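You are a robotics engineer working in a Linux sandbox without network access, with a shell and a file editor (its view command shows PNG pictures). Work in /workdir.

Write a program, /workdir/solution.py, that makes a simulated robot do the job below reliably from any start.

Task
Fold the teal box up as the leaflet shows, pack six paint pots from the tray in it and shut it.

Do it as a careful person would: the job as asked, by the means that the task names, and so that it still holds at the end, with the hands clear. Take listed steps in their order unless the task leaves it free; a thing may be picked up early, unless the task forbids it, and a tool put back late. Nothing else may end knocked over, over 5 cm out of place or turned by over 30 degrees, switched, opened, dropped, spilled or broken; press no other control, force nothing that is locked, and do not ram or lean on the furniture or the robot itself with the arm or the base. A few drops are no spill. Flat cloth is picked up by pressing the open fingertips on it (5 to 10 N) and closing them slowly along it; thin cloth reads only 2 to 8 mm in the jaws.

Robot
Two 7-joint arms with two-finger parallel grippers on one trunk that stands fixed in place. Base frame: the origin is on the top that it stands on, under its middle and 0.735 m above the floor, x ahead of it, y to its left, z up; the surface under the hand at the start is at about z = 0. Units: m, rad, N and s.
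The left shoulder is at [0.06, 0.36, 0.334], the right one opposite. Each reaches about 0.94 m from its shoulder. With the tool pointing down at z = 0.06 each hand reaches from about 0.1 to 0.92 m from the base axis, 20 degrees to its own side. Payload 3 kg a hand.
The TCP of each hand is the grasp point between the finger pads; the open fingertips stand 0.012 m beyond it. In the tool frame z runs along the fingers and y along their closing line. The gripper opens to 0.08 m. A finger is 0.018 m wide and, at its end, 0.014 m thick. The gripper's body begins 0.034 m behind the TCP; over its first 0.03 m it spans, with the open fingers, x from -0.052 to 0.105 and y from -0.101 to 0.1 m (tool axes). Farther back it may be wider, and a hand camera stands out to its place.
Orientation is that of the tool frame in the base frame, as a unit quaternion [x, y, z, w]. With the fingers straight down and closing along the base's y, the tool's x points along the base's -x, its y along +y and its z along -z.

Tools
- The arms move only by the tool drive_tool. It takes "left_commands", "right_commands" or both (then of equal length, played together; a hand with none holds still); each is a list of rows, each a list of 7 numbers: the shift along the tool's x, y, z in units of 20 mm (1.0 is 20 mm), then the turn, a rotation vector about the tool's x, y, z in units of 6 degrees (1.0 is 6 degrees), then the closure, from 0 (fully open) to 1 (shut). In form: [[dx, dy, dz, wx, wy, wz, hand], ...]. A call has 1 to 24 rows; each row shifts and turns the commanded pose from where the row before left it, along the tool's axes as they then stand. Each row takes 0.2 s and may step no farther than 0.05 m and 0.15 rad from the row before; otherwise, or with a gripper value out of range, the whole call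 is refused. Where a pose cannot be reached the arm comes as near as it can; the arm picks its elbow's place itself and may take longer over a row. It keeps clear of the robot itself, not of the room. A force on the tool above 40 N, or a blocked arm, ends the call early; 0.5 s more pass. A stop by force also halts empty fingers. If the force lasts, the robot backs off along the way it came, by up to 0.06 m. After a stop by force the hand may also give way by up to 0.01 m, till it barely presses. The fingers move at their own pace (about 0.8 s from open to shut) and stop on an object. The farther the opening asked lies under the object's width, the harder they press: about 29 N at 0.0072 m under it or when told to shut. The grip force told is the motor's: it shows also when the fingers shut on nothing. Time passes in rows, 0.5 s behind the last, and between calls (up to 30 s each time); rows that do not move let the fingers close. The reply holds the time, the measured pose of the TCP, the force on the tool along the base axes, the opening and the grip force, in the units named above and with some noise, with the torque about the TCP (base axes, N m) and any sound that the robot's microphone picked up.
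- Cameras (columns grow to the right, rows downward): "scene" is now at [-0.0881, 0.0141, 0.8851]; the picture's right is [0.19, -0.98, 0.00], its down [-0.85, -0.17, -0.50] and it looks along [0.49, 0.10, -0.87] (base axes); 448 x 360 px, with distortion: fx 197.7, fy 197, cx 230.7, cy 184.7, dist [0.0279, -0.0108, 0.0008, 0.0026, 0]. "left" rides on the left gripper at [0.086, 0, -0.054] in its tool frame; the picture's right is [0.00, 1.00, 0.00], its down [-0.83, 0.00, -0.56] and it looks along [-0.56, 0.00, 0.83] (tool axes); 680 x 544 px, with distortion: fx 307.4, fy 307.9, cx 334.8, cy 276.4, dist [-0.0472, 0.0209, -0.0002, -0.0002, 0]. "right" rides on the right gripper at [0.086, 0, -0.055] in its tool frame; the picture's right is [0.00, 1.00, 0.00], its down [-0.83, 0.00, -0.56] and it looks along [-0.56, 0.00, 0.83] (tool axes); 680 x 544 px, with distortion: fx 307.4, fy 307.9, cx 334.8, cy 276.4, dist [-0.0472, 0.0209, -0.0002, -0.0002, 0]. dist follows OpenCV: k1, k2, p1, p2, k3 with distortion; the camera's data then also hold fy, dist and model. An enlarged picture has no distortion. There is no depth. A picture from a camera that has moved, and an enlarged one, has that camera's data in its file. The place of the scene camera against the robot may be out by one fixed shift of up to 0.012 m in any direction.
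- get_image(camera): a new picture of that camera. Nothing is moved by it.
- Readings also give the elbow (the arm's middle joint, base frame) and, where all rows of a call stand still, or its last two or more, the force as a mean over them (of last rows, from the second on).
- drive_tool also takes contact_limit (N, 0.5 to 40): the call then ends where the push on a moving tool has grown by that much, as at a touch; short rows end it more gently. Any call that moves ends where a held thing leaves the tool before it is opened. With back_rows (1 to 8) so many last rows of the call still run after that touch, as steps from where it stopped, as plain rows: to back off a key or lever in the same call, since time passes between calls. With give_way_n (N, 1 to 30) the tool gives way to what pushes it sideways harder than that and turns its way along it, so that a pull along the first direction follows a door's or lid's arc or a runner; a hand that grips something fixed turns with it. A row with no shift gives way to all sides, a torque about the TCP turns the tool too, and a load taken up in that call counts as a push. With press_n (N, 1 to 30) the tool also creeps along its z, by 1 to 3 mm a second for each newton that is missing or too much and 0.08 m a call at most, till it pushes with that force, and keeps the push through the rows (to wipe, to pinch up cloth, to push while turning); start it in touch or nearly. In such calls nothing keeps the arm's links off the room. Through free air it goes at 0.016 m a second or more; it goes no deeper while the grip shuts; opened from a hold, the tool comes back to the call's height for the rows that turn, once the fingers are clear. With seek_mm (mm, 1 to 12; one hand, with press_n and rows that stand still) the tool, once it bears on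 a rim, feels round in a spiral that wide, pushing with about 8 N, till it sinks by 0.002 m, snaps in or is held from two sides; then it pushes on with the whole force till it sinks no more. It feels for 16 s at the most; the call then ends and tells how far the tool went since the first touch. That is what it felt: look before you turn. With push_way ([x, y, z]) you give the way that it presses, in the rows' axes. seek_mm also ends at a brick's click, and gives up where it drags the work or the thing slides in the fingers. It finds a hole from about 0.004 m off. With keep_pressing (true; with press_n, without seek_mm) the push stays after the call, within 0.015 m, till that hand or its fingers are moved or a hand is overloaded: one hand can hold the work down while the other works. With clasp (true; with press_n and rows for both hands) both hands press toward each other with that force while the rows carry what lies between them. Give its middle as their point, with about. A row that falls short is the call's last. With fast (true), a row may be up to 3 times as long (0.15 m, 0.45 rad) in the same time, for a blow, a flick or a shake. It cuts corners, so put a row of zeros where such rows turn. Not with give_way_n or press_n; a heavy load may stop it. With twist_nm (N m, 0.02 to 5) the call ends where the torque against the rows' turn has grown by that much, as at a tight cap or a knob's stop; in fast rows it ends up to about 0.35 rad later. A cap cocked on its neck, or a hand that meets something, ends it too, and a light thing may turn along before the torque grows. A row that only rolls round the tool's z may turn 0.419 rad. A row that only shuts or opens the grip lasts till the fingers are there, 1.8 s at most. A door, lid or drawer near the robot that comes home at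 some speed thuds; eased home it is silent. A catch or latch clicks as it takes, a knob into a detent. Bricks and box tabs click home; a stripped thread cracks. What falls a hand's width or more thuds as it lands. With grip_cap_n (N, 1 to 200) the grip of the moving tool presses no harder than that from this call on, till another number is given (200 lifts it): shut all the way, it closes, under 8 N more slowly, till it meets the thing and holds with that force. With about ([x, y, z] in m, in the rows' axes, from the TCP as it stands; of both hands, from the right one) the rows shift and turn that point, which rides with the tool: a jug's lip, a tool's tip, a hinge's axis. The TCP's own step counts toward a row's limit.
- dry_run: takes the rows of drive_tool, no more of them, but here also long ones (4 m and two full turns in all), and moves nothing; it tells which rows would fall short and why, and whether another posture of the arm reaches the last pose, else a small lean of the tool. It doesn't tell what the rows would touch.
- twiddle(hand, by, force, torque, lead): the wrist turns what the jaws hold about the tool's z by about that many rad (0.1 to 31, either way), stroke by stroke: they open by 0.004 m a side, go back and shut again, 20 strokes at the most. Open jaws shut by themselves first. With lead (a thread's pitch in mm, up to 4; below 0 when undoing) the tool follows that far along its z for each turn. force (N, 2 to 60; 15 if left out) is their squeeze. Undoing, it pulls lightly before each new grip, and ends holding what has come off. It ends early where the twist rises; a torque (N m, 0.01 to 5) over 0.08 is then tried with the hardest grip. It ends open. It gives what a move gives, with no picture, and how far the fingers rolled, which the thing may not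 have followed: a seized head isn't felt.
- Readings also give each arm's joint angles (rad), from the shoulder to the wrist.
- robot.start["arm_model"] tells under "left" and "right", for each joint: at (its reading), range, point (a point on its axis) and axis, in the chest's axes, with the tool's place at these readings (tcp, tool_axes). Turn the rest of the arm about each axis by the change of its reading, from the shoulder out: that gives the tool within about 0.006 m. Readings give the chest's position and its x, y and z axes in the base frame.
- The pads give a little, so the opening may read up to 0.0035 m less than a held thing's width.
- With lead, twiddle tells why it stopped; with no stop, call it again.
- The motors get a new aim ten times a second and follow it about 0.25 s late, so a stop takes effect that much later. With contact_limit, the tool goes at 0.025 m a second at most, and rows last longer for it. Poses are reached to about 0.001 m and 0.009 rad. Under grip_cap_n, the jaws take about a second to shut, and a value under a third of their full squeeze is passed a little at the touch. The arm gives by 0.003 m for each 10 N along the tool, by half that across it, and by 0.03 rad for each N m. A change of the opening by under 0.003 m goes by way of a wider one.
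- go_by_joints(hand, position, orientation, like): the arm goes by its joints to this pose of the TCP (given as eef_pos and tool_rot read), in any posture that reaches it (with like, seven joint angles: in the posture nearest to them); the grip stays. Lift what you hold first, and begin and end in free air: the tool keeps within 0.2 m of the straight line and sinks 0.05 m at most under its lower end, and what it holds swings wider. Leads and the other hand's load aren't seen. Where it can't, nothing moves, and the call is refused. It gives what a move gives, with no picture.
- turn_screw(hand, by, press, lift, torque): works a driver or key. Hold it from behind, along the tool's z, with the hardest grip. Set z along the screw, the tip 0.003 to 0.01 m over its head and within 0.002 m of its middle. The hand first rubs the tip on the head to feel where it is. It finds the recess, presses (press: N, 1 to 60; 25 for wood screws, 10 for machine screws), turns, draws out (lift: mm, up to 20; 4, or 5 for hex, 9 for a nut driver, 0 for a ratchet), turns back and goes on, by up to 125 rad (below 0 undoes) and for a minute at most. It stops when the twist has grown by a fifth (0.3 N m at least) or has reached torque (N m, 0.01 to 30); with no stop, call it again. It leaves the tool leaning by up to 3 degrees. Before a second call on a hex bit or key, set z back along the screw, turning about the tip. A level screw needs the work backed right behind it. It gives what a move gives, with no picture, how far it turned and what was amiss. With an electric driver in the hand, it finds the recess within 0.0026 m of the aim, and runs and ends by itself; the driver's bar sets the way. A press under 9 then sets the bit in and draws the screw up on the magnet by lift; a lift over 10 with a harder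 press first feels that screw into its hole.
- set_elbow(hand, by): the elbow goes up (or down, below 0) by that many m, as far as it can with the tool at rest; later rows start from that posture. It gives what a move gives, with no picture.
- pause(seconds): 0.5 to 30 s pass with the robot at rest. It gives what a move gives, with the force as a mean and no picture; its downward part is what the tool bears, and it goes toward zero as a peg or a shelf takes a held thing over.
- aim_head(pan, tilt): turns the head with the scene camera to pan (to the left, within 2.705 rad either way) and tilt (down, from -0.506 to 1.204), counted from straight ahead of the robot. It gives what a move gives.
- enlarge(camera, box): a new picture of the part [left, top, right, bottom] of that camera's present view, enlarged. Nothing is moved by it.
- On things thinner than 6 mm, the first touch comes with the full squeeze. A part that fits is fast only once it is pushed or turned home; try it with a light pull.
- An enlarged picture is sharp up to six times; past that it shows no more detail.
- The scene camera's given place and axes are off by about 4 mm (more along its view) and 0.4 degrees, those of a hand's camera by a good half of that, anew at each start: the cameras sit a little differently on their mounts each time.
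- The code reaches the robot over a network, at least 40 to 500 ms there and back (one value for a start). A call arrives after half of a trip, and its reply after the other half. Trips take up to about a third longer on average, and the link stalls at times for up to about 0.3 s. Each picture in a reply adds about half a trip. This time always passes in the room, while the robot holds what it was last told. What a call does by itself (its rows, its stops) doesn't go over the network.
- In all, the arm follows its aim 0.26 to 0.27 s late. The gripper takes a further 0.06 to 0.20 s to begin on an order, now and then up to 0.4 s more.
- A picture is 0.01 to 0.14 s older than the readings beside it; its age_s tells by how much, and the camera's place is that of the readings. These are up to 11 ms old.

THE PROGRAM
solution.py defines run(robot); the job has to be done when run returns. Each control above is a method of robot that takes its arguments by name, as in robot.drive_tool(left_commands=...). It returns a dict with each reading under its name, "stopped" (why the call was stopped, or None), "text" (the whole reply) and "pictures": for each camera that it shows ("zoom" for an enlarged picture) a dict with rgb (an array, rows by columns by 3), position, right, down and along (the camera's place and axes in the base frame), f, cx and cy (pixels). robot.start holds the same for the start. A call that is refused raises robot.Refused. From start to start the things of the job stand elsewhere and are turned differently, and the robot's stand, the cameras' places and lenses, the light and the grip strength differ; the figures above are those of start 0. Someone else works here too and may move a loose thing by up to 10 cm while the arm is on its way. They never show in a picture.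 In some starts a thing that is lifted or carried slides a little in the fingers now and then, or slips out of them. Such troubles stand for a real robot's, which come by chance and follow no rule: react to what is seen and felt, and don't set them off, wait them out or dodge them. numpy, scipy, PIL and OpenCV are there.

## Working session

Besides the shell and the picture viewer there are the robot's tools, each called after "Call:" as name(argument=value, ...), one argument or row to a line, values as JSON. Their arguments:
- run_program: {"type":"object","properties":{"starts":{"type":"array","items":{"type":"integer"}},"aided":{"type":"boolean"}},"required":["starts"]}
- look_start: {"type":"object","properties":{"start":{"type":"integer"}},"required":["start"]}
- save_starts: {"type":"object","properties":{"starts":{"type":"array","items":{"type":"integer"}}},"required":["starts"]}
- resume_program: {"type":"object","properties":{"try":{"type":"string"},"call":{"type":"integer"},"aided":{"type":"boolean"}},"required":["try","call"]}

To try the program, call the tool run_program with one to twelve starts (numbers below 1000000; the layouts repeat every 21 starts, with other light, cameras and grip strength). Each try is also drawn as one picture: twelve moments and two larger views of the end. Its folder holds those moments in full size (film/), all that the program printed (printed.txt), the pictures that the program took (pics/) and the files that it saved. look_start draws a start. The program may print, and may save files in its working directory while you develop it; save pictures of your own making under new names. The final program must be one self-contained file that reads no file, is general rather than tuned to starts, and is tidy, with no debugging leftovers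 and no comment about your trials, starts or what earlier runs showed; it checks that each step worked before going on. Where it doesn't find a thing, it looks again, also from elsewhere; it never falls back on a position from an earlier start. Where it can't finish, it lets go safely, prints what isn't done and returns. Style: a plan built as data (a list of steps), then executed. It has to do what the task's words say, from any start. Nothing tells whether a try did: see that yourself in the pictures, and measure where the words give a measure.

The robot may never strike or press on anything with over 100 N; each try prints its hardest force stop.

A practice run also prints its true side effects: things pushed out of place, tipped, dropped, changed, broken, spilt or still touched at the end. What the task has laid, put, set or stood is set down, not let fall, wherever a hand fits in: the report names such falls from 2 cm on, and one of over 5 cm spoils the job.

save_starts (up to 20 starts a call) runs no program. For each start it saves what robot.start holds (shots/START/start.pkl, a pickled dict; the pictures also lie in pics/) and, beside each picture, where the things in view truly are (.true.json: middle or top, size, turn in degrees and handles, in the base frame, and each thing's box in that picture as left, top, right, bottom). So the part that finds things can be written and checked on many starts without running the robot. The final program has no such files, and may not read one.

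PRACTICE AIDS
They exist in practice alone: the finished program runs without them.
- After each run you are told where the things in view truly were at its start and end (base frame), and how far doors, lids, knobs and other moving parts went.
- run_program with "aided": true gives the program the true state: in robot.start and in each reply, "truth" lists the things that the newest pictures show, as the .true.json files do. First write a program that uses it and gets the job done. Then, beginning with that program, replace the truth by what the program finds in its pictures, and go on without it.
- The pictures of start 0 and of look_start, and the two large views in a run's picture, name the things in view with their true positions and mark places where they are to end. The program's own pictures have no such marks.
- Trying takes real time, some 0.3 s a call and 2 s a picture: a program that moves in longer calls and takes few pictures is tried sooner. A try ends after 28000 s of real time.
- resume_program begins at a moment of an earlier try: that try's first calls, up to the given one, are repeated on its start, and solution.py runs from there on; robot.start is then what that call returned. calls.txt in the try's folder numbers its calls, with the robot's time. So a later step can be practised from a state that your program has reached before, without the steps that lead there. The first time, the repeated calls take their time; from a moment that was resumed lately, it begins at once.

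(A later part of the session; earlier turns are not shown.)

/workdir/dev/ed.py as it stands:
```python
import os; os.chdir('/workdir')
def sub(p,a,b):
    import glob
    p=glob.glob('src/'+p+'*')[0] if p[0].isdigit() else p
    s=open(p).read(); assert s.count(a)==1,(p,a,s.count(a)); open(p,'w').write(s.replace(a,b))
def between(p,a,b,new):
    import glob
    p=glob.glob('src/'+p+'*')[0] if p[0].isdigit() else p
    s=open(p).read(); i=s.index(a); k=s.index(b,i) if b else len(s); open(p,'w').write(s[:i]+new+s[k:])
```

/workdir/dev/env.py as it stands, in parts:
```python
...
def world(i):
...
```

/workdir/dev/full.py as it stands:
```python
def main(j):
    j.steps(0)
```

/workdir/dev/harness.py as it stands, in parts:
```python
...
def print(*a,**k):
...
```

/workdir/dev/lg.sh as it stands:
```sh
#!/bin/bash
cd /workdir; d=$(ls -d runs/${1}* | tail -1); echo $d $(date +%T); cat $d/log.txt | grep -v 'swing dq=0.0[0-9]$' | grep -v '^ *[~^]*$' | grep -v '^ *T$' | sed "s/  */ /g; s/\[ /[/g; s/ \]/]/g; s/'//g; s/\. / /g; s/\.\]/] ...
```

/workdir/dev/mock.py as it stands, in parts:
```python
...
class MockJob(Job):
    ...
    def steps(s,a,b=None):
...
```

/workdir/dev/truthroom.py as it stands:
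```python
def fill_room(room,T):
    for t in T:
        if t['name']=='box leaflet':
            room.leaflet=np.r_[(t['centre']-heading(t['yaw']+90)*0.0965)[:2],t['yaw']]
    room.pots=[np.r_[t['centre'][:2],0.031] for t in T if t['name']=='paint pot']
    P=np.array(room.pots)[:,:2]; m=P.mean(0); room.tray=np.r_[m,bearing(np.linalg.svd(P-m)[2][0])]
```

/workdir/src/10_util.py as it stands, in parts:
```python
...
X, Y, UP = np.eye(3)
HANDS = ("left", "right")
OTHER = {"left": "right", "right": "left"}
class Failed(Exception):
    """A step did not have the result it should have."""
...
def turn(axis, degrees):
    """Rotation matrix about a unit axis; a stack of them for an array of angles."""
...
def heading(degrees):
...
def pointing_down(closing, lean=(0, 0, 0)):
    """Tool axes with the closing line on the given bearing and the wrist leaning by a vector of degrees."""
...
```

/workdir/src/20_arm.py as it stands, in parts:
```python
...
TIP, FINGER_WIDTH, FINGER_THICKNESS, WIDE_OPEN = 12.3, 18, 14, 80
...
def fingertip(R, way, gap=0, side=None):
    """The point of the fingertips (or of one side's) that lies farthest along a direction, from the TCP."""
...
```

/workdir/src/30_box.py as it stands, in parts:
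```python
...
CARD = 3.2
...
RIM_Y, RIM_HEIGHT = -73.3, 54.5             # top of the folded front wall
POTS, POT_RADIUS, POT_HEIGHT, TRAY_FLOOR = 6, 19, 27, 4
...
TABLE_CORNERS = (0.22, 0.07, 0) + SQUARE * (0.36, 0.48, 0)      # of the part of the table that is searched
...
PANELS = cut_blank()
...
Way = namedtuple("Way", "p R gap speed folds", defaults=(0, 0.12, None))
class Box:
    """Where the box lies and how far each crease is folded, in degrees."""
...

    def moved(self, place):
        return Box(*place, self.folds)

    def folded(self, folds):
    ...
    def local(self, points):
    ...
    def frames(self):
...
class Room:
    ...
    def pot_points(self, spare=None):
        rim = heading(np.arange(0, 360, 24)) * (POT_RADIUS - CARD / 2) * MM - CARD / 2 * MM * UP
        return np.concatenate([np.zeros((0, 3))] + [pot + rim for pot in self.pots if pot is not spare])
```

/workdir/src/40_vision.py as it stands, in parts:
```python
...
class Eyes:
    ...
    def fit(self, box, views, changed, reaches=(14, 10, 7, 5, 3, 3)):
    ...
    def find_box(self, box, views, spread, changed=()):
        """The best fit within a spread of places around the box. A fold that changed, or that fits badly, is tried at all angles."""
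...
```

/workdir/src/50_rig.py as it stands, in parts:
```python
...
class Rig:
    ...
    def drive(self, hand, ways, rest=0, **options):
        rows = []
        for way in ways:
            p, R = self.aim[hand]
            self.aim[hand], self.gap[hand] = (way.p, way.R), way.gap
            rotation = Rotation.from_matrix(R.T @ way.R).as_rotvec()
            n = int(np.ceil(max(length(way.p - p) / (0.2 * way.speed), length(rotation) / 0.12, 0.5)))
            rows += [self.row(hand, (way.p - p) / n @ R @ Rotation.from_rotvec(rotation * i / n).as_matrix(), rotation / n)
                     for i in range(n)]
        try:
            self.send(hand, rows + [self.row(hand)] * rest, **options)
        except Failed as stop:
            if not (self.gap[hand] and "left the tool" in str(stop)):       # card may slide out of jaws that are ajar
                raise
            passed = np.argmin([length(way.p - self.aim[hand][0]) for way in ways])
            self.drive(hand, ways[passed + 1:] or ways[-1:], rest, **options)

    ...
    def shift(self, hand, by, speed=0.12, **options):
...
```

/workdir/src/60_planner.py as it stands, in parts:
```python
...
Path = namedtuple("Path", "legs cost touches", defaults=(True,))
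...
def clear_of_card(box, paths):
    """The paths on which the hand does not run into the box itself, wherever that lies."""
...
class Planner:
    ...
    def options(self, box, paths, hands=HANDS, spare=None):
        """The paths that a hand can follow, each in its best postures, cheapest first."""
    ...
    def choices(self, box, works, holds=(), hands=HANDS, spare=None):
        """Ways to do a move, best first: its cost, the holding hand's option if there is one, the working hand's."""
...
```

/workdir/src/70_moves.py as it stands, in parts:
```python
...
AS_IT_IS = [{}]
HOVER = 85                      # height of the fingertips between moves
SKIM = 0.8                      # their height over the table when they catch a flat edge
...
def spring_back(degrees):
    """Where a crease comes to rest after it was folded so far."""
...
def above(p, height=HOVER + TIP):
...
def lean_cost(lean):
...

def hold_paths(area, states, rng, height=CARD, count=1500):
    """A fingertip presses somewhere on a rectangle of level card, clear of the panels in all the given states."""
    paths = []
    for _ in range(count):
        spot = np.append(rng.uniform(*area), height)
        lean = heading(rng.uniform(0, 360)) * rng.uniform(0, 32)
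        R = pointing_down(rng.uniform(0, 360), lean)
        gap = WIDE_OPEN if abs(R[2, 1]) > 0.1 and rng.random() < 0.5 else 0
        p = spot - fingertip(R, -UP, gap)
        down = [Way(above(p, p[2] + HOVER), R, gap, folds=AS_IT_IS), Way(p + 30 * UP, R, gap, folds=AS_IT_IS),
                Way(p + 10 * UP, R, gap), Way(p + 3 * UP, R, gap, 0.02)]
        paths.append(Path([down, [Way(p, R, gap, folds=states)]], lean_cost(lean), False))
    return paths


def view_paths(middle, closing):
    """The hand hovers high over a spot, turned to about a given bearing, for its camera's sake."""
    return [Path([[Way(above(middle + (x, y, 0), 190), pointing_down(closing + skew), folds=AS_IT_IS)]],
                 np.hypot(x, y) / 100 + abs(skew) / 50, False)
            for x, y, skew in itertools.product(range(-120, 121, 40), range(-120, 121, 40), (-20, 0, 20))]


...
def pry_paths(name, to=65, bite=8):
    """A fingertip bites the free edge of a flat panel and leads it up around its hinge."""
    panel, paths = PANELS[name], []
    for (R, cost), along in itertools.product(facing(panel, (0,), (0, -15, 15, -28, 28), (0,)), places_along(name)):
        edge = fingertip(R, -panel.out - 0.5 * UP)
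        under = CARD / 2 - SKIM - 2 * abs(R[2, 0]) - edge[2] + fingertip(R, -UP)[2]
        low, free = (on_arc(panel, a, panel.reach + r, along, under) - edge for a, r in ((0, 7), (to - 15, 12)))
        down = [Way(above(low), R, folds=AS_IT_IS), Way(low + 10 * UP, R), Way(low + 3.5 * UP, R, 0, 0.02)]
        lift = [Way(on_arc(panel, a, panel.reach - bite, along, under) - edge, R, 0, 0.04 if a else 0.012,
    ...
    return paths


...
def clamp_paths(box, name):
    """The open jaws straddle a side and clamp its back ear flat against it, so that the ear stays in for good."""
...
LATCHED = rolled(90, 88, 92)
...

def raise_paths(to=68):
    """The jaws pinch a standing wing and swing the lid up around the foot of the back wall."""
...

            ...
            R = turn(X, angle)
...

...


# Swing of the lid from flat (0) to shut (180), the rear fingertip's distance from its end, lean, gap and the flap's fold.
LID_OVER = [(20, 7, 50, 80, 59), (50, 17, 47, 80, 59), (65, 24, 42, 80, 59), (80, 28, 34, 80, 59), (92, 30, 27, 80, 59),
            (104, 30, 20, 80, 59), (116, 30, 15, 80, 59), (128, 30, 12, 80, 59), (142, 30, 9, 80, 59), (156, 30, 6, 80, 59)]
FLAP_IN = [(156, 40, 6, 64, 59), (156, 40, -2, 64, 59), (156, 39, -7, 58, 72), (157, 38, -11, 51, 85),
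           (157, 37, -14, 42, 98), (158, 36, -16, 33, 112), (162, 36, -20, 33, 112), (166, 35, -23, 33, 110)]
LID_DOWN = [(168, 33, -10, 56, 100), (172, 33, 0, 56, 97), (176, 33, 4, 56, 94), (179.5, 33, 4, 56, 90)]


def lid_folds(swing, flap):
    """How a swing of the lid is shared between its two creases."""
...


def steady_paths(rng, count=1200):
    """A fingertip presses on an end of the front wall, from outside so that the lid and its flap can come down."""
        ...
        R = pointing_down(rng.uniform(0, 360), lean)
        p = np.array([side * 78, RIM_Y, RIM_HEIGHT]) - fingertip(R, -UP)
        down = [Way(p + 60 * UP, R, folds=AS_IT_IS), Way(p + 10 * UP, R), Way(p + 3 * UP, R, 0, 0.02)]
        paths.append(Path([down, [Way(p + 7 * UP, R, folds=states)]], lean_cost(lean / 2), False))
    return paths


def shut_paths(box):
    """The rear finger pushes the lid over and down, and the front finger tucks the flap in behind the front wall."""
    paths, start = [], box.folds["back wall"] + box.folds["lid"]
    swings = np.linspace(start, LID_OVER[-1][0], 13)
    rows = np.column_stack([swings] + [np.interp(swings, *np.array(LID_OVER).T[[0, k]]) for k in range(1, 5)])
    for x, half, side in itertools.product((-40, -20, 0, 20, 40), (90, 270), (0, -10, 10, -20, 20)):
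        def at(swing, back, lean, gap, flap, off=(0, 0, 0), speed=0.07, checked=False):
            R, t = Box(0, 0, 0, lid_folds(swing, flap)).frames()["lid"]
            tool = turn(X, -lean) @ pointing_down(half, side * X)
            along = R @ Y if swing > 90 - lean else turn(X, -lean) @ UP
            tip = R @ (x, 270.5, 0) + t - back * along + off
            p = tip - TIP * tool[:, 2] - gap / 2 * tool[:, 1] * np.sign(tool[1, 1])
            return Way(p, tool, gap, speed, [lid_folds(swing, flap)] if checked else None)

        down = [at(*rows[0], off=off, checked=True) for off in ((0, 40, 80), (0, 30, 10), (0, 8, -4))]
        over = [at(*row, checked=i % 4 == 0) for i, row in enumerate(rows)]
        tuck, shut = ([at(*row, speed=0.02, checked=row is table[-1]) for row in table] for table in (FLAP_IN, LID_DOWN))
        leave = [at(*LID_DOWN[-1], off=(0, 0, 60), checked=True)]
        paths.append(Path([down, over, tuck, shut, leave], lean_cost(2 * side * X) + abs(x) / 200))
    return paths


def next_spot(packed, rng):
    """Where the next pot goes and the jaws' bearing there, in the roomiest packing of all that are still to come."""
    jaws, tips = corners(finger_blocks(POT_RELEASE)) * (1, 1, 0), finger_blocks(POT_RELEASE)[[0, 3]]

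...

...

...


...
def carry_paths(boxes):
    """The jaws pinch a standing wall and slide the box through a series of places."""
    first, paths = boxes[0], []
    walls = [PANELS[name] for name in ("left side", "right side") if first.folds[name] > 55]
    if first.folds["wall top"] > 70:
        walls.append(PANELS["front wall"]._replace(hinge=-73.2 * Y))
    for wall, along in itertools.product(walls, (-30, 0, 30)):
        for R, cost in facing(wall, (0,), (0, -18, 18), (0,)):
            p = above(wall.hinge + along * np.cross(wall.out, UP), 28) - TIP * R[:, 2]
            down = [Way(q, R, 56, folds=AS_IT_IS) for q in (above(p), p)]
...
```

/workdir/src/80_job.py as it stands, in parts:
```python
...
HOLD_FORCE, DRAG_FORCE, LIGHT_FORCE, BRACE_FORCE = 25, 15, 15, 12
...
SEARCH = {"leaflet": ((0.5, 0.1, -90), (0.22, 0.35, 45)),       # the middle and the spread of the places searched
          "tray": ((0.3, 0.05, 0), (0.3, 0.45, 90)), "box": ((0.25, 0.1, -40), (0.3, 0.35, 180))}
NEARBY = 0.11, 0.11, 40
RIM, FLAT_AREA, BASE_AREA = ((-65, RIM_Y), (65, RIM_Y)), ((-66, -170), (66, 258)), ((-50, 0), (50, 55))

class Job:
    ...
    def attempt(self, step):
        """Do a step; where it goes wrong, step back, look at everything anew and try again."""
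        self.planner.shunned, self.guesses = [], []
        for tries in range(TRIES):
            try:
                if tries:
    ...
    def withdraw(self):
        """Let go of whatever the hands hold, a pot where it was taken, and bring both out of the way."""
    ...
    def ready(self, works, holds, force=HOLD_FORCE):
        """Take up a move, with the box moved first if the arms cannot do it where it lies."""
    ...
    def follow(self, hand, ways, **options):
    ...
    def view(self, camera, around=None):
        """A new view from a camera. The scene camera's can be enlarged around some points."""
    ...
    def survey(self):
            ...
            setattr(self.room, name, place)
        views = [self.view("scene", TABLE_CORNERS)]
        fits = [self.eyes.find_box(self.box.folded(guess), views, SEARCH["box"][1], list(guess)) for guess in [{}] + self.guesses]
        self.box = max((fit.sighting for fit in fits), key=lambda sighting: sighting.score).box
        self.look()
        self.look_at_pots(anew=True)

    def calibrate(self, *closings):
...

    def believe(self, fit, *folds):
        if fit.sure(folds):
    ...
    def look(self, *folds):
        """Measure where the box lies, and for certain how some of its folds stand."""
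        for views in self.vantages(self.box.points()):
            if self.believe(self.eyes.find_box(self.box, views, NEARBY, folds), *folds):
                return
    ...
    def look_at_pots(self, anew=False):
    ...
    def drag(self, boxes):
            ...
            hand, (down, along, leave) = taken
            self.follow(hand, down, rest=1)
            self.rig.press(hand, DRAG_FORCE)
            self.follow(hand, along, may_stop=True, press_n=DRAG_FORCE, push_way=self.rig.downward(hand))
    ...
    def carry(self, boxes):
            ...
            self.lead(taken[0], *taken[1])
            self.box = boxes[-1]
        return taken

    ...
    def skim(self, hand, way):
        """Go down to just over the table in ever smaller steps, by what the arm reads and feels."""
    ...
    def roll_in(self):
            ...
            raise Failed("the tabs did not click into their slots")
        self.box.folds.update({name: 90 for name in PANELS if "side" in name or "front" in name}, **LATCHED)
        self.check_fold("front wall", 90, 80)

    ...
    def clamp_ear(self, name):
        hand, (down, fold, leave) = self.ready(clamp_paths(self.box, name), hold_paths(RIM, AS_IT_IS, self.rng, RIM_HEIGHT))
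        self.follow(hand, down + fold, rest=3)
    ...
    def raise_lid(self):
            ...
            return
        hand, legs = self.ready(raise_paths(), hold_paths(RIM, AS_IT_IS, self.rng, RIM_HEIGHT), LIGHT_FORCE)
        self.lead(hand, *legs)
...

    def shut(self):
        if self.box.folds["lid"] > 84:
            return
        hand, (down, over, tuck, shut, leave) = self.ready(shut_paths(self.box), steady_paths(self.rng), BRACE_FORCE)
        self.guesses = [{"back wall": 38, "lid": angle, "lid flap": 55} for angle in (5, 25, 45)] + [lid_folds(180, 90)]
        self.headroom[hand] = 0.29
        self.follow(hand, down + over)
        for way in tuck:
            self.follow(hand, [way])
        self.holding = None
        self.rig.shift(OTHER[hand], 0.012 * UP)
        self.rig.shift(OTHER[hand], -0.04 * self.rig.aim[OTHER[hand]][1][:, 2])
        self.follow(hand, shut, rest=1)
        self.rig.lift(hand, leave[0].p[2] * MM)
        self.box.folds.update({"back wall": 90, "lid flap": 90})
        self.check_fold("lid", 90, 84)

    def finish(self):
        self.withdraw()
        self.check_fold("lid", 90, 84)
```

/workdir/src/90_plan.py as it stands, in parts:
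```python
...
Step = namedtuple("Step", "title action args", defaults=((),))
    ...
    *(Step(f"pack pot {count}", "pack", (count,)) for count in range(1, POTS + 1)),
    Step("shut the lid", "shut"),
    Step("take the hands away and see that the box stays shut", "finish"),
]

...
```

```bash
cd /workdir && for r in runs/089_* runs/091_*; do grep -B1 'take the hands away and see that the box stays shut call' $r/log.txt | head -1 | sed 's/  */ /g' | cut -c1-110; done; python3 - <<'E'
import glob
for f in sorted(glob.glob('/workdir/runs/09[1]_*/states.txt')+glob.glob('/workdir/runs/089_*/states.txt')):
    S=[eval(l) for l in open(f)]
    if len(S)>=29: print([round(s[1]['folds']['back wall']+s[1]['folds']['lid'],1) for s in S[-2:]],end=' ')
E
```

```text
 V968 a0.85 n140 d0.9 [308. 161. -4.] e[ 0.9 1.5 -0.1] WT=89(+9) IW=92(-7) LID=91 
 V940 a0.83 n133 d0.9 [316. 118. -8.] e[1.2 0.7 0.1] LID=92 LBE=96(+6) 
 V912 a0.84 n130 d0.9 [322. 145. -2.] e[ 0.9 0.7 -0. ] LID=92 
 V834 a0.82 n136 d1.0 [368. 124. -2.] e[ 0.7 1.2 -0.1] LID=92 LFE=97(+7) 
 V993 a0.82 n135 d0.9 [335. 150. -6.] e[ 0.6 0.9 -0. ] WT=89(+10) IW=92(-8) LID=93 
 V924 a0.87 n137 d0.9 [356. 133. -4.] e[ 1. 1. -0.1] LID=92 
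 V919 a0.87 n127 d0.9 [373. 123. -3.] e[0.6 0.2 0.1] LID=96(+4) LBE=97(+7) 
 V977 a0.87 n140 d1.0 [371. 126. -0.] e[1.1 1.1 0. ] WT=89(+6) LID=91 
 V901 a0.84 n135 d0.9 [349. 57. -22.] e[0.1 1. 0.4] WT=87(+15) IW=93(-14) LID=91 RS=92(+3) 
 V1072 a0.83 n140 d1.0 [352. 209. 3.] e[0.7 0.7 0.2] LID=92 
 V929 a0.85 n176 d0.7 [338. 129. -12.] e[1. 1. 0.] LID=90(-2) 
 V887 a0.85 n143 d1.0 [371. 120. -2.] e[0.8 0.7 0.1] LID=91 
 V942 a0.88 n133 d0.9 [341. 47. -24.] e[1.2 1. 0. ] BW=90(+71) LID=92 
 V908 a0.84 n130 d0.9 [310. 122. -4.] e[ 0.7 1. -0.1] LID=92 
 V788 a0.85 n135 d0.9 [371. 122. -2.] e[0.7 0.8 0.1] LID=91 
[180.4, 180.6] [180.4, 182.0] [180.9, 181.9] [180.2, 181.8] [180.2, 182.3] [179.9, 181.5] [180.3, 185.8] [180.3, 180.9] [187.2, 181.1] [180.4, 181.6] [179.7, 179.9] [180.2, 180.8] [186.2, 181.3] [182.5, 181.6] [180.3, 181.1] 
```

```bash
cd /workdir && python3 - <<'E'
exec(open('/workdir/dev/ed.py').read())
sub('50','''            if not (self.gap[hand] and "left the tool" in str(stop)):       # card may slide out of jaws that are ajar
                raise''','''            if not any(self.gap[each] and f"({each} hand): the held thing left" in str(stop) for each in HANDS):
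                raise                       # only out of jaws that are ajar is card meant to slide''')
sub('30','''        return np.concatenate([np.zeros((0, 3))] + [pot + rim for pot in self.pots if pot is not spare])''',
'''        lid = np.vstack([rim, rim[::3] * (0.4, 0.4, 1)])
        return np.concatenate([np.zeros((0, 3))] + [pot + lid for pot in self.pots if pot is not spare])''')
sub('30','''    def moved(self, place):''','''    @property
    def swing(self):
        """How far the lid has come from lying flat (0) to shut (180)."""
        return self.folds["back wall"] + self.folds["lid"]

    def moved(self, place):''')
between('70','def hold_paths(','def view_paths(','''def press_path(spot, R, gap, states, cost):
    p = spot - fingertip(R, -UP, gap)
    down = [Way(above(p, p[2] + HOVER), R, gap, folds=AS_IT_IS), Way(p + 30 * UP, R, gap, folds=AS_IT_IS),
            Way(p + 10 * UP, R, gap), Way(p + 3 * UP, R, gap, 0.02)]
    return Path([down, [Way(p, R, gap, folds=states)]], cost, False)


def hold_paths(area, states, rng, count=1500):
    """A fingertip presses somewhere on a rectangle of flat card, clear of the panels in all the given states."""
    paths = []
    for _ in range(count):
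        lean = heading(rng.uniform(0, 360)) * rng.uniform(0, 32)
        R = pointing_down(rng.uniform(0, 360), lean)
        gap = WIDE_OPEN if abs(R[2, 1]) > 0.1 and rng.random() < 0.5 else 0
        paths.append(press_path(np.append(rng.uniform(*area), CARD), R, gap, states, lean_cost(lean)))
    return paths


def rim_paths():
    """A fingertip lies squarely across the top of the rolled front wall and presses on it."""
    return [press_path((x, RIM_Y, RIM_HEIGHT), pointing_down(closing, lean * X), 0, AS_IT_IS, lean_cost(lean * X))
            for x, closing, lean in itertools.product(range(-64, 65, 8), range(0, 360, 90), range(-35, 36, 5))]


''')
sub('70','under = CARD / 2 - SKIM - 2 * abs(R[2, 0]) - edge[2]','under = CARD / 2 - SKIM - 4 * max(abs(R[2, 0]) - 0.25, 0) - edge[2]')
between('70','def raise_paths(','# Swing of the lid','''def raise_paths(box, to=68):
    """The jaws pinch a standing wing and swing the lid up around the foot of the back wall."""
    paths, rest = [], spring_back(to)
    for x, y, half, lean in itertools.product((-79.5, 79.5), (200, 220), (0, 180), (26, 34, 42)):
        tool = pointing_down(half, lean * Y)

        def at(angle, gap, back=0, checked=True):
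            folds = {"back wall": angle, "lid": max(box.swing - angle, 0)}
            R, t = box.folded(folds).frames()["lid"]
            return Way(R @ ((x, y, 33) - back * tool[:, 2]) + t, R @ tool, gap, 0.08, [folds] if checked else None)

        start = box.folds["back wall"]
        up = [at(a, 0, checked=i % 6 == 5) for i, a in enumerate(np.linspace(start, to, 19)[1:])]
        back = [at(a, 0, checked=False) for a in np.linspace(to, rest, 9)[1:]]
        paths.append(Path([[at(start, 40, 70), at(start, 40)], up + back, [at(rest, 30, 70)]], abs(lean - 34) / 40))
    return paths


''')
between('70','def lid_folds(','def steady_paths(','''def lid_folds(swing, flap, lag=0):
    """How a swing of the lid is shared between its two creases. The back wall lags once the lid's own crease is broken in."""
    back = np.interp(swing, (0, 30, 85, 115, 180), (0, 30, 76, 89, 90)) - lag
    return {"back wall": back, "lid": swing - back, "lid flap": flap}


''')
between('70','def shut_paths(','def next_spot(','''def shut_paths(box):
    """The rear finger pushes the lid over and down, and the front finger tucks the flap in behind the front wall."""
    paths, lag = [], lid_folds(box.swing, 0)["back wall"] - box.folds["back wall"]
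    swings = np.linspace(box.swing, LID_OVER[-1][0], 13)
    rows = np.column_stack([swings] + [np.interp(swings, *np.array(LID_OVER).T[[0, k]]) for k in range(1, 5)])
    tables = (rows, FLAP_IN, LID_DOWN) if box.swing < TUCKED else (LID_DOWN[:1], [], LID_DOWN)
    for x, half, side in itertools.product((-40, -20, 0, 20, 40), (90, 270), (0, -10, 10, -20, 20)):
        def at(swing, back, lean, gap, flap, off=(0, 0, 0), speed=0.07, checked=False):
            folds = lid_folds(swing, flap, np.interp(swing - box.swing, (0, 70), (lag, 0)))
            R, t = box.folded(folds).frames()["lid"]
            tool = turn(X, -lean) @ pointing_down(half, side * X)
            along = R @ Y if swing > 90 - lean else turn(X, -lean) @ UP
            tip = R @ (x, 270.5, 0) + t - back * along + off
            p = tip - TIP * tool[:, 2] - gap / 2 * tool[:, 1] * np.sign(tool[1, 1])
            return Way(p, tool, gap, speed, [folds] if checked else None)

        down = [at(*tables[0][0], off=off, checked=True) for off in ((0, 40, 80), (0, 30, 10), (0, 8, -4))]
        over = [at(*row, checked=i % 4 == 0) for i, row in enumerate(tables[0])]
        tuck, shut = ([at(*row, speed=0.02, checked=row is table[-1]) for row in table] for table in tables[1:])
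        leave = [at(*LID_DOWN[-1], off=(0, 0, 60), checked=True)]
        paths.append(Path([down, over, tuck, shut, leave], lean_cost(2 * side * X) + abs(x) / 200))
    return paths


''')
sub('70','''(179.5, 33, 4, 56, 90)]
''','''(179.5, 33, 4, 56, 90)]
TUCKED, SHUT = 162, 177         # swings from which the flap is behind the front wall, and the lid is down
''')
sub('70','''# Swing of the lid from flat (0) to shut (180), the rear''','''# Swing of the lid, the rear''')
sub('70','''    first, paths = boxes[0], []
    walls = [PANELS[name] for name in ("left side", "right side") if first.folds[name] > 55]
    if first.folds["wall top"] > 70:
        walls.append(PANELS["front wall"]._replace(hinge=-73.2 * Y))''','''    first, paths, height = boxes[0], [], 28
    walls = [PANELS[name] for name in ("left side", "right side") if first.folds[name] > 55]
    if first.folds["wall top"] > 70:
        walls, height = walls + [PANELS["front wall"]._replace(hinge=RIM_Y * Y)], CARD + POT_HEIGHT + 6''')
sub('70','np.cross(wall.out, UP), 28) - TIP','np.cross(wall.out, UP), height) - TIP')

sub('80','RIM, FLAT_AREA, BASE_AREA = ((-65, RIM_Y), (65, RIM_Y)), ','FLAT_AREA, BASE_AREA = ')
sub('80','''        views = [self.view("scene", TABLE_CORNERS)]
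        fits = [self.eyes.find_box(self.box.folded(guess), views, SEARCH["box"][1], list(guess)) for guess in [{}] + self.guesses]
        self.box = max((fit.sighting for fit in fits), key=lambda sighting: sighting.score).box
        self.look()
        self.look_at_pots(anew=True)
''','''        self.box = self.best_fit([self.view("scene", TABLE_CORNERS)], SEARCH["box"][1]).sighting.box
        self.look()
        if self.box.swing < 90:
            self.look_at_pots(anew=True)
''')
sub('80','''    def believe(self''','''    def best_fit(self, views, spread, folds=()):
        fits = [self.eyes.find_box(self.box.folded(guess), views, spread, [*folds, *guess]) for guess in [{}] + self.guesses]
        return max(fits, key=lambda fit: fit.sighting.score)

    def believe(self''')
sub('80','self.believe(self.eyes.find_box(self.box, views, NEARBY, folds), *folds)','self.believe(self.best_fit(views, NEARBY, folds), *folds)')
sub('80','''            self.box = boxes[-1]
''','''            self.room.pots = [boxes[-1].world(self.box.local(pot)) if self.box.holds(pot) else pot for pot in self.room.pots]
            self.box = boxes[-1]
''')
sub('80','''        self.follow(hand, down, rest=1)
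        self.skim(''','''        self.follow(hand, down, rest=3)
        self.skim(''')
sub('80','hold_paths(RIM, AS_IT_IS, self.rng, RIM_HEIGHT))','rim_paths())')
sub('80','self.ready(raise_paths(), hold_paths(RIM, AS_IT_IS, self.rng, RIM_HEIGHT), LIGHT_FORCE)','self.ready(raise_paths(self.box), rim_paths(), LIGHT_FORCE)')
sub('80','''        self.box.folds.update({name: 90 for name in PANELS if "side" in name or "front" in name}, **LATCHED)
''','''        self.guesses = []
        self.box.folds.update({name: 90 for name in PANELS if "side" in name or "front" in name}, **LATCHED)
''')
s=open('src/80_job.py').read(); s=s[:s.index('    def shut(self):')]+'''    def shut(self):
        if self.box.swing < SHUT:
            self.push_lid()
        self.withdraw()
        self.look("lid")
        if self.box.swing < SHUT:
            raise Failed(f"the lid stands {180 - self.box.swing:.0f} degrees open")

    def push_lid(self):
        holds = steady_paths(self.rng) if self.box.swing < TUCKED else ()
        hand, (down, over, tuck, shut, _) = self.ready(shut_paths(self.box), holds, BRACE_FORCE)
        self.guesses = [{"back wall": 32, "lid": angle, "lid flap": 55} for angle in (5, 25, 45)]
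        self.guesses += [lid_folds(swing, 90) for swing in (168, 180)]
        self.headroom[hand] = 0.29
        self.follow(hand, down + over)
        for way in tuck:
            self.follow(hand, [way])
        if self.holding:
            self.holding = None
            self.rig.shift(OTHER[hand], 0.012 * UP)
            self.rig.shift(OTHER[hand], -0.04 * self.rig.aim[OTHER[hand]][1][:, 2])
        self.follow(hand, shut, rest=1)
        self.box.folds.update(lid_folds(180, 90))
'''
open('src/80_job.py','w').write(s)
sub('90','''    Step("shut the lid", "shut"),
    Step("take the hands away and see that the box stays shut", "finish"),
''','''    Step("shut the lid and see that it stays so with the hands away", "shut"),
''')
E
cat dev/mock.py; cat dev/env.py; dev/lg.sh 091_start74 | grep '^767 '
```

```text
exec(open('/workdir/dev/env.py').read())
class Fake:
    class Refused(Exception): pass
    def __init__(s,i):
        s.start=start(i); s.arms={h:Arm(s.start['arm_model'][h],np.array([0,0,0.334])) for h in HANDS}
        s.q={h:np.array(s.start[h+'_joint angles']) for h in HANDS}; s.o={h:0.08 for h in HANDS}; s.t=0; s.n=0
        s.aim={h:[a[0] for a in s.arms[h].tool_pose(s.q[h][None])] for h in HANDS}
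    def reply(s):
        r=dict(stopped=None,text='',time=s.t,heard='click'); s.n+=1
        for h in HANDS:
            p,R=s.aim[h]; r.update({h+'_eef_pos':p,h+'_tool_rot':Rotation.from_matrix(R).as_quat(),h+'_joint angles':s.q[h],h+'_opening':s.o[h],h+'_force':[0,0,0],h+'_grip_force':0})
        return r
    def drive_tool(s,**kw):
        for h in HANDS:
            rows=kw.get(h+'_commands',[]); assert len(rows)<=24
            for i,r in enumerate(rows):
                p,R=s.aim[h]; assert length(np.array(r[:3]))<=2.5 and length(np.array(r[3:6]))<1.43
                s.aim[h]=p,R=p+R@r[:3]*0.02,R@Rotation.from_rotvec(np.array(r[3:6])*6,degrees=True).as_matrix(); s.o[h]=0.08*(1-r[6]); s.t+=0.2
                if i%3==2 or i==len(rows)-1:
                    s.q[h]=s.arms[h].follow(s.q[h][None],p[None],R[None])[0]; assert np.isfinite(s.q[h]).all()
                    if s.arms[h].slack(s.q[h])<-0.02: print('LIMIT',h,s.q[h]); Q=s.arms[h].postures(p[None],R[None])[0]; s.q[h]=Q[np.argmin(length(Q-s.q[h]))]
        s.t+=0.8; return s.reply()
    def dry_run(s,**kw):
        assert all(len(v)<=24 for v in kw.values()); return dict(text="")
    def go_by_joints(s,hand,position,orientation,like):
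        s.t+=1.3+abs(s.q[hand]-like).max(); s.q[hand]=np.array(like); s.aim[hand]=np.array(position),Rotation.from_quat(orientation).as_matrix(); return s.reply()
class MockJob(Job):
    quiet=False
    def __init__(s,i):
        s.fake=Fake(i); super().__init__(s.fake); T=things(i); fill_room(s.room,T); t=[t for t in T if t['name']=='teal box'][0]; s.box=Box(*t['centre'][:2],t['yaw']); s.t0=time.time()
    def look(s,*a,**k): pass
    check_unmoved=check_pinch=check_pot=look
    def see_pots(s,*a): return True
    def view(s,*a): pass
    def look_at_pots(s,anew=0): s.room.pots+=s.new; s.new=[]
    new=[]
    def transfer(s,pot,goal,*a):
        ok=super().transfer(pot,goal,*a)
        if ok: s.new=[s.box.world(goal)]
        return ok
    def survey(s): s.withdraw(); s.overview=True
    def better_place(s,*a):
        p=super().better_place(*a); print('   BETTER',p); return p
    def drag(s,b): r=super().drag(b); print('   drag' if r else ' x',end=''); return r
    def carry(s,b): r=super().carry(b); print('   carry' if r else '',end=''); return r
    def steps(s,a,b=None):
        for k,st in list(enumerate(PLAN))[a:b]: getattr(s,st.action)(*st.args); s.mark('%d %s'%(k,st.title))
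    def mark(s,tag): print('==',tag,'t=%.0f calls %d cpu %.0f'%(s.fake.t,s.fake.n,time.time()-s.t0),s.box.place,flush=True)
    def begin(s,*options):
        out=[]
        for o in options:
            w=o.path.legs[:2][-1][0]; R=w.R
            out.append(' %s c%.2f p%s cam%.0f lean%s gap%d'%(o.hand[0],o.cost,np.round(w.p[:2]),bearing(R[:,0]),np.round(np.degrees(-R[:2,2])),w.gap))
        ok=super().begin(*options)
        if not s.quiet: print(*out,'' if ok else 'NO ROUTE')
        return ok
    def rise(s):
        for h in HANDS:
            p,R=s.rig.aim[h]
            if p[2]<0.31: s.rig.shift(h,(0.31-p[2])*UP)
        s.park()
    def park(s): s.let_go(); assert s.travel([(h,s.planner.parked[h],0) for h in HANDS])
log=print
if __name__=='__main__' and len(sys.argv)>2:
    exec(open(sys.argv[1]).read()); j=MockJob(int(sys.argv[2]))
    if len(sys.argv)>3:
        S=dict(eval(l) for l in open(glob.glob('runs/'+sys.argv[3]+'*')[0]+'/states.txt')); st=S[min(S,key=lambda k:abs(k-int(sys.argv[4])))]
        j.rise(); j.box=Box(*st['place'],st['folds']); j.room.pots=[np.array(p) for p in st['pots']]
    main(j)
import sys,glob,pickle,time,json,os
os.chdir('/workdir')
for f in sorted(glob.glob('/workdir/src/*.py')): exec(compile(open(f).read(),f,'exec'))
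np.set_printoptions(suppress=True,precision=3,linewidth=200)
def start(i): return pickle.load(open(f'shots/{i}/start.pkl','rb'))
def things(i):
    T=[]
    for c in ('scene','left','right'):
        for t in json.load(open(f'shots/{i}/pics/000_{c}.true.json'))['things']:
            if 'centre' in t and not any(u['name']==t['name'] and u['centre']==t['centre'] for u in T): T.append(t)
    return T
exec(open('dev/truthroom.py').read())
def world(i):
    s=start(i); arms={h:Arm(s['arm_model'][h],np.array([0,0,0.334])) for h in HANDS}
    room=Room([a.points[0] for a in arms.values()]); T=things(i); fill_room(room,T)
    t=[t for t in T if t['name']=='teal box'][0]
    return Planner(arms,room,np.random.default_rng(0)),Box(*t['centre'][:2],t['yaw'])
def recs(run):
    fh=open(glob.glob('runs/'+run+'*')[0]+'/rec.pkl','rb'); R={}
    while 1:
        try: n,name,kw,r=pickle.load(fh); R[n]=(name,kw,r)
        except EOFError: return R
def looks(run):
    fh=open(glob.glob('runs/'+run)[0]+'/looks.pkl','rb'); L=[]
    while 1:
        try: L.append(pickle.load(fh))
        except EOFError: return L
def picfiles(run): return sorted(glob.glob('runs/'+run+'/pics/*.png'),key=lambda f:int(os.path.basename(f).split('_')[0]))[3:]
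def pic(f):
    p={k:np.array(v) if isinstance(v,list) else v for k,v in json.load(open(f[:-3]+'json')).items()}; p['rgb']=cv2.imread(f)[...,::-1].copy()
    c=os.path.basename(f)[:-4].split('_')[1]; return ('scene' if c=='zoom' else c),p
def montage(ims,cols,w,out='my/m.jpg',labels=None,gamma=0.8):
    o=[]
    for i,im in enumerate(ims):
        im=cv2.resize(im,(w,int(w*0.8)),interpolation=cv2.INTER_AREA if im.shape[1]>w else cv2.INTER_CUBIC)
        if im.ndim==2: im=np.dstack([im]*3)
        im=(255*(im[...,::-1]/255.)**gamma).astype(np.uint8).copy()
        if labels: cv2.putText(im,str(labels[i]),(3,14),0,0.45,(0,255,255),1)
        o.append(im)
    while len(o)%cols: o.append(o[0]*0)
    cv2.imwrite(out,np.vstack([np.hstack(o[i:i+cols]) for i in range(0,len(o),cols)]),[1,88])
767 t1327 r [-83.5 -68.4 78.6] F [-0.5 1.7 -4.6] M o0.3 h10
```

```bash
cd /workdir && cat > dev/x.py <<'E'
def main(j):
    j.steps(18,21); j.steps(27)
    j.box.folds.update({'back wall':-1,'lid':11}); j.steps(20,21)
    j.box.folds.update({'back wall':36,'lid':35,'lid flap':58}); j.steps(27)
    j.box.folds.update({'back wall':86,'lid':81,'lid flap':92}); j.steps(27)
E
time python3 dev/mock.py dev/x.py 18 091_start60 600 2>&1 | cut -c1-170 | tail -22
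```

```text
Traceback (most recent call last):
  File "/workdir/dev/mock.py", line 69, in <module>
    main(j)
    ~~~~^^^
  File "<string>", line 2, in main
  File "/workdir/dev/mock.py", line 47, in steps
    for k,st in list(enumerate(PLAN))[a:b]: getattr(s,st.action)(*st.args); s.mark('%d %s'%(k,st.title))
                                            ~~~~~~~~~~~~~~~~~~~~^^^^^^^^^^
  File "/workdir/src/80_job.py", line 391, in clamp_ear
    hand, (down, fold, leave) = self.ready(clamp_paths(self.box, name), rim_paths())
                                ~~~~~~~~~~^^^^^^^^^^^^^^^^^^^^^^^^^^^^^^^^^^^^^^^^^^
  File "/workdir/src/80_job.py", line 134, in ready
    self.move_box(self.better_place(works, holds))
                  ~~~~~~~~~~~~~~~~~^^^^^^^^^^^^^^
  File "/workdir/dev/mock.py", line 43, in better_place
    p=super().better_place(*a); print('   BETTER',p); return p
  File "/workdir/src/80_job.py", line 114, in better_place
    raise Failed("the arms reach it nowhere")
Failed: the arms reach it nowhere
real	0m26.596s
user	0m26.656s
sys	0m0.094s
```

```bash
cd /workdir && grep '^==' runs/091_start60/log.txt | tail -5; time python3 dev/mock.py dev/x.py 18 091_start60 $(grep '^== 17' runs/091_start60/log.txt | sed 's/.*call \([0-9]*\).*/\1/') 2>&1 | cut -c1-170 | tail -22
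```

```text
== 15 fold up the left wing call 551 real 1392 cpu 86
== 16 fold up the flap call 586 real 1471 cpu 92
== 17 bring the box between the arms call 602 real 1505 cpu 93
== 18 crease the left back ear call 620 real 1541 cpu 96
== 19 crease the right back ear call 639 real 1576 cpu 98
Traceback (most recent call last):
  File "/workdir/dev/mock.py", line 69, in <module>
    main(j)
    ~~~~^^^
  File "<string>", line 2, in main
  File "/workdir/dev/mock.py", line 47, in steps
    for k,st in list(enumerate(PLAN))[a:b]: getattr(s,st.action)(*st.args); s.mark('%d %s'%(k,st.title))
                                            ~~~~~~~~~~~~~~~~~~~~^^^^^^^^^^
  File "/workdir/src/80_job.py", line 391, in clamp_ear
    hand, (down, fold, leave) = self.ready(clamp_paths(self.box, name), rim_paths())
                                ~~~~~~~~~~^^^^^^^^^^^^^^^^^^^^^^^^^^^^^^^^^^^^^^^^^^
  File "/workdir/src/80_job.py", line 134, in ready
    self.move_box(self.better_place(works, holds))
                  ~~~~~~~~~~~~~~~~~^^^^^^^^^^^^^^
  File "/workdir/dev/mock.py", line 43, in better_place
    p=super().better_place(*a); print('   BETTER',p); return p
  File "/workdir/src/80_job.py", line 114, in better_place
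    raise Failed("the arms reach it nowhere")
Failed: the arms reach it nowhere
real	0m26.073s
user	0m26.162s
sys	0m0.063s
```

```bash
cd /workdir && cat >> dev/env.py <<'E'
def state(run,step):
    S=[eval(l) for l in open(glob.glob('runs/'+run)[0]+'/states.txt')]; st=S[step][1]
    P,_=world(0); P.room.leaflet=np.array(st['leaflet']); P.room.tray=np.array(st['tray']); P.room.pots=[np.array(p) for p in st['pots']]
    return P,Box(*st['place'],st['folds'])
E
python3 - <<'E'
exec(open('/workdir/dev/env.py').read())
P,b=state('091_start60',17)
print({k:round(v) for k,v in b.folds.items()})
H=rim_paths(); print(len(H),len(clear_of_card(b,H)))
for n in ('left back ear','right back ear'):
    W=clamp_paths(b,n); print(len(clear_of_card(b,W)),[ (h,len(P.options(b,clear_of_card(b,W),[h])),len(P.options(b,clear_of_card(b,H),[h]))) for h in HANDS], next(P.choices(b,W,H),[None])[0])
E
grep -A3 '^== 1[78]' runs/091_start6[016]/log.txt | grep opt | sed 's/  */ /g' | cut -d' ' -f2-
```

```text
{'base': 0, 'front wall': 90, 'wall top': 89, 'inner wall': 93, 'back wall': 0, 'lid': 0, 'lid flap': 58, 'left side': 90, 'left lid wing': 91, 'left front ear': 90, 'left back ear': 72, 'right side': 88, 'right lid wing': 88, 'right front ear': 90, 'right back ear': 70}
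1020 0
8 [('left', 64, 0), ('right', 81, 0)] None
8 [('left', 0, 0), ('right', 0, 0)] None
opt l c1.08 p[ 59. -85.] cam169 lean[16. 5.] gap0
opt r c0.18 p[-84. 58.] cam-90 lean[-0. -0.] gap78
opt r c1.02 p[-26. -87.] cam-132 lean[0. 4.] gap0
opt l c1.14 p[84. 58.] cam90 lean[-0. -0.] gap78
opt l c1.10 p[ 33. -75.] cam68 lean[26. -6.] gap0
opt r c0.01 p[-84. 58.] cam-90 lean[-0. -0.] gap78
opt r c1.05 p[ -32. -111.] cam-143 lean[-15. 6.] gap80
opt l c0.11 p[84. 58.] cam90 lean[-0. -0.] gap78
opt l c1.18 p[ 37. -123.] cam162 lean[19. 0.] gap80
opt r c0.13 p[-84. 58.] cam-90 lean[-0. -0.] gap78
opt r c0.01 p[-90. -30.] cam-90 lean[-0. -0.] gap0
```

```bash
cd /workdir && python3 - <<'E'
exec(open('/workdir/dev/ed.py').read())
sub('70','''    return Path([down, [Way(p, R, gap, folds=states)]], cost, False)''','''    checked = p + 7 * UP if spot[2] > CARD else p       # a wall pressed on does not count as being in the way
    return Path([down, [Way(checked, R, gap, folds=states)]], cost, False)''')
E
time python3 dev/mock.py dev/x.py 18 091_start60 602 2>&1 | cut -c1-170 | tail -22
```

```text
 l c0.31 p[ 62. -73.] cam180 lean[20. -0.] gap0  r c0.01 p[-84.  58.] cam-90 lean[-0. -0.] gap78 
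== 18 crease the left back ear t=27 calls 13 cpu 3 [ 0.37   0.12  -2.758]
   BETTER [ 0.335  0.129 -1.384]
 l c0.00 p[ 27. -73.] cam-180 lean[-0. -0.] gap0 
   carry r c0.03 p[-64. -73.] cam-90 lean[-0. -0.] gap0  l c0.32 p[84. 58.] cam90 lean[-0. -0.] gap78 
== 19 crease the right back ear t=65 calls 32 cpu 8 [ 0.335  0.129 -1.384]
 r c0.22 p[-61. -73.] cam-0 lean[-15.  -0.] gap0  l c0.55 p[ 80. 218.] cam90 lean[-0. 29.] gap0 
== 20 raise the back wall t=92 calls 46 cpu 10 [ 0.335  0.129 -1.384]
 r c1.36 p[-89. -65.] cam43 lean[-32. -33.] gap0  l c1.38 p[ 42. 235.] cam-8 lean[10. 43.] gap80 
== 27 shut the lid and see that it stays so with the hands away t=142 calls 70 cpu 12 [ 0.335  0.129 -1.384]
 r c0.22 p[-61. -73.] cam-0 lean[-15.  -0.] gap0  l c0.56 p[ 80. 213.] cam90 lean[-0. 23.] gap0 
== 20 raise the back wall t=171 calls 84 cpu 15 [ 0.335  0.129 -1.384]
 r c1.62 p[-88. -67.] cam-152 lean[-30. -36.] gap0  l c0.64 p[ 42. 134.] cam-6 lean[10. 35.] gap80 
== 27 shut the lid and see that it stays so with the hands away t=221 calls 109 cpu 17 [ 0.335  0.129 -1.384]
 r c0.05 p[ -0. -57.] cam180 lean[ -0. -10.] gap56 
== 27 shut the lid and see that it stays so with the hands away t=235 calls 115 cpu 17 [ 0.335  0.129 -1.384]
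real	0m17.800s
user	0m18.302s
sys	0m1.078s
```

```bash
cd /workdir && python3 - <<'E'
exec(open('/workdir/dev/ed.py').read())
sub('70','''        p = np.array([side * 78, RIM_Y, RIM_HEIGHT]) - fingertip(R, -UP)
        down = [Way(p + 60 * UP, R, folds=AS_IT_IS), Way(p + 10 * UP, R), Way(p + 3 * UP, R, 0, 0.02)]
        paths.append(Path([down, [Way(p + 7 * UP, R, folds=states)]], lean_cost(lean / 2), False))
''','''        paths.append(press_path((side * 78, RIM_Y, RIM_HEIGHT), R, 0, states, lean_cost(lean / 2)))
''')
E
python3 dev/mock.py dev/x.py 18 091_start60 602 2>&1 | cut -c1-170 | tail -8 | grep -v ==; python3 dev/mk.py dev/full.py
```

```text
 r c1.40 p[-89. -65.] cam43 lean[-32. -33.] gap0  l c1.38 p[ 42. 235.] cam-8 lean[10. 43.] gap80 
 r c0.22 p[-61. -73.] cam-0 lean[-15.  -0.] gap0  l c0.56 p[ 80. 213.] cam90 lean[-0. 23.] gap0 
 r c1.63 p[-88. -67.] cam-152 lean[-30. -36.] gap0  l c0.64 p[ 42. 134.] cam-6 lean[10. 35.] gap80 
 r c0.05 p[ -0. -57.] cam180 lean[ -0. -10.] gap56 
```

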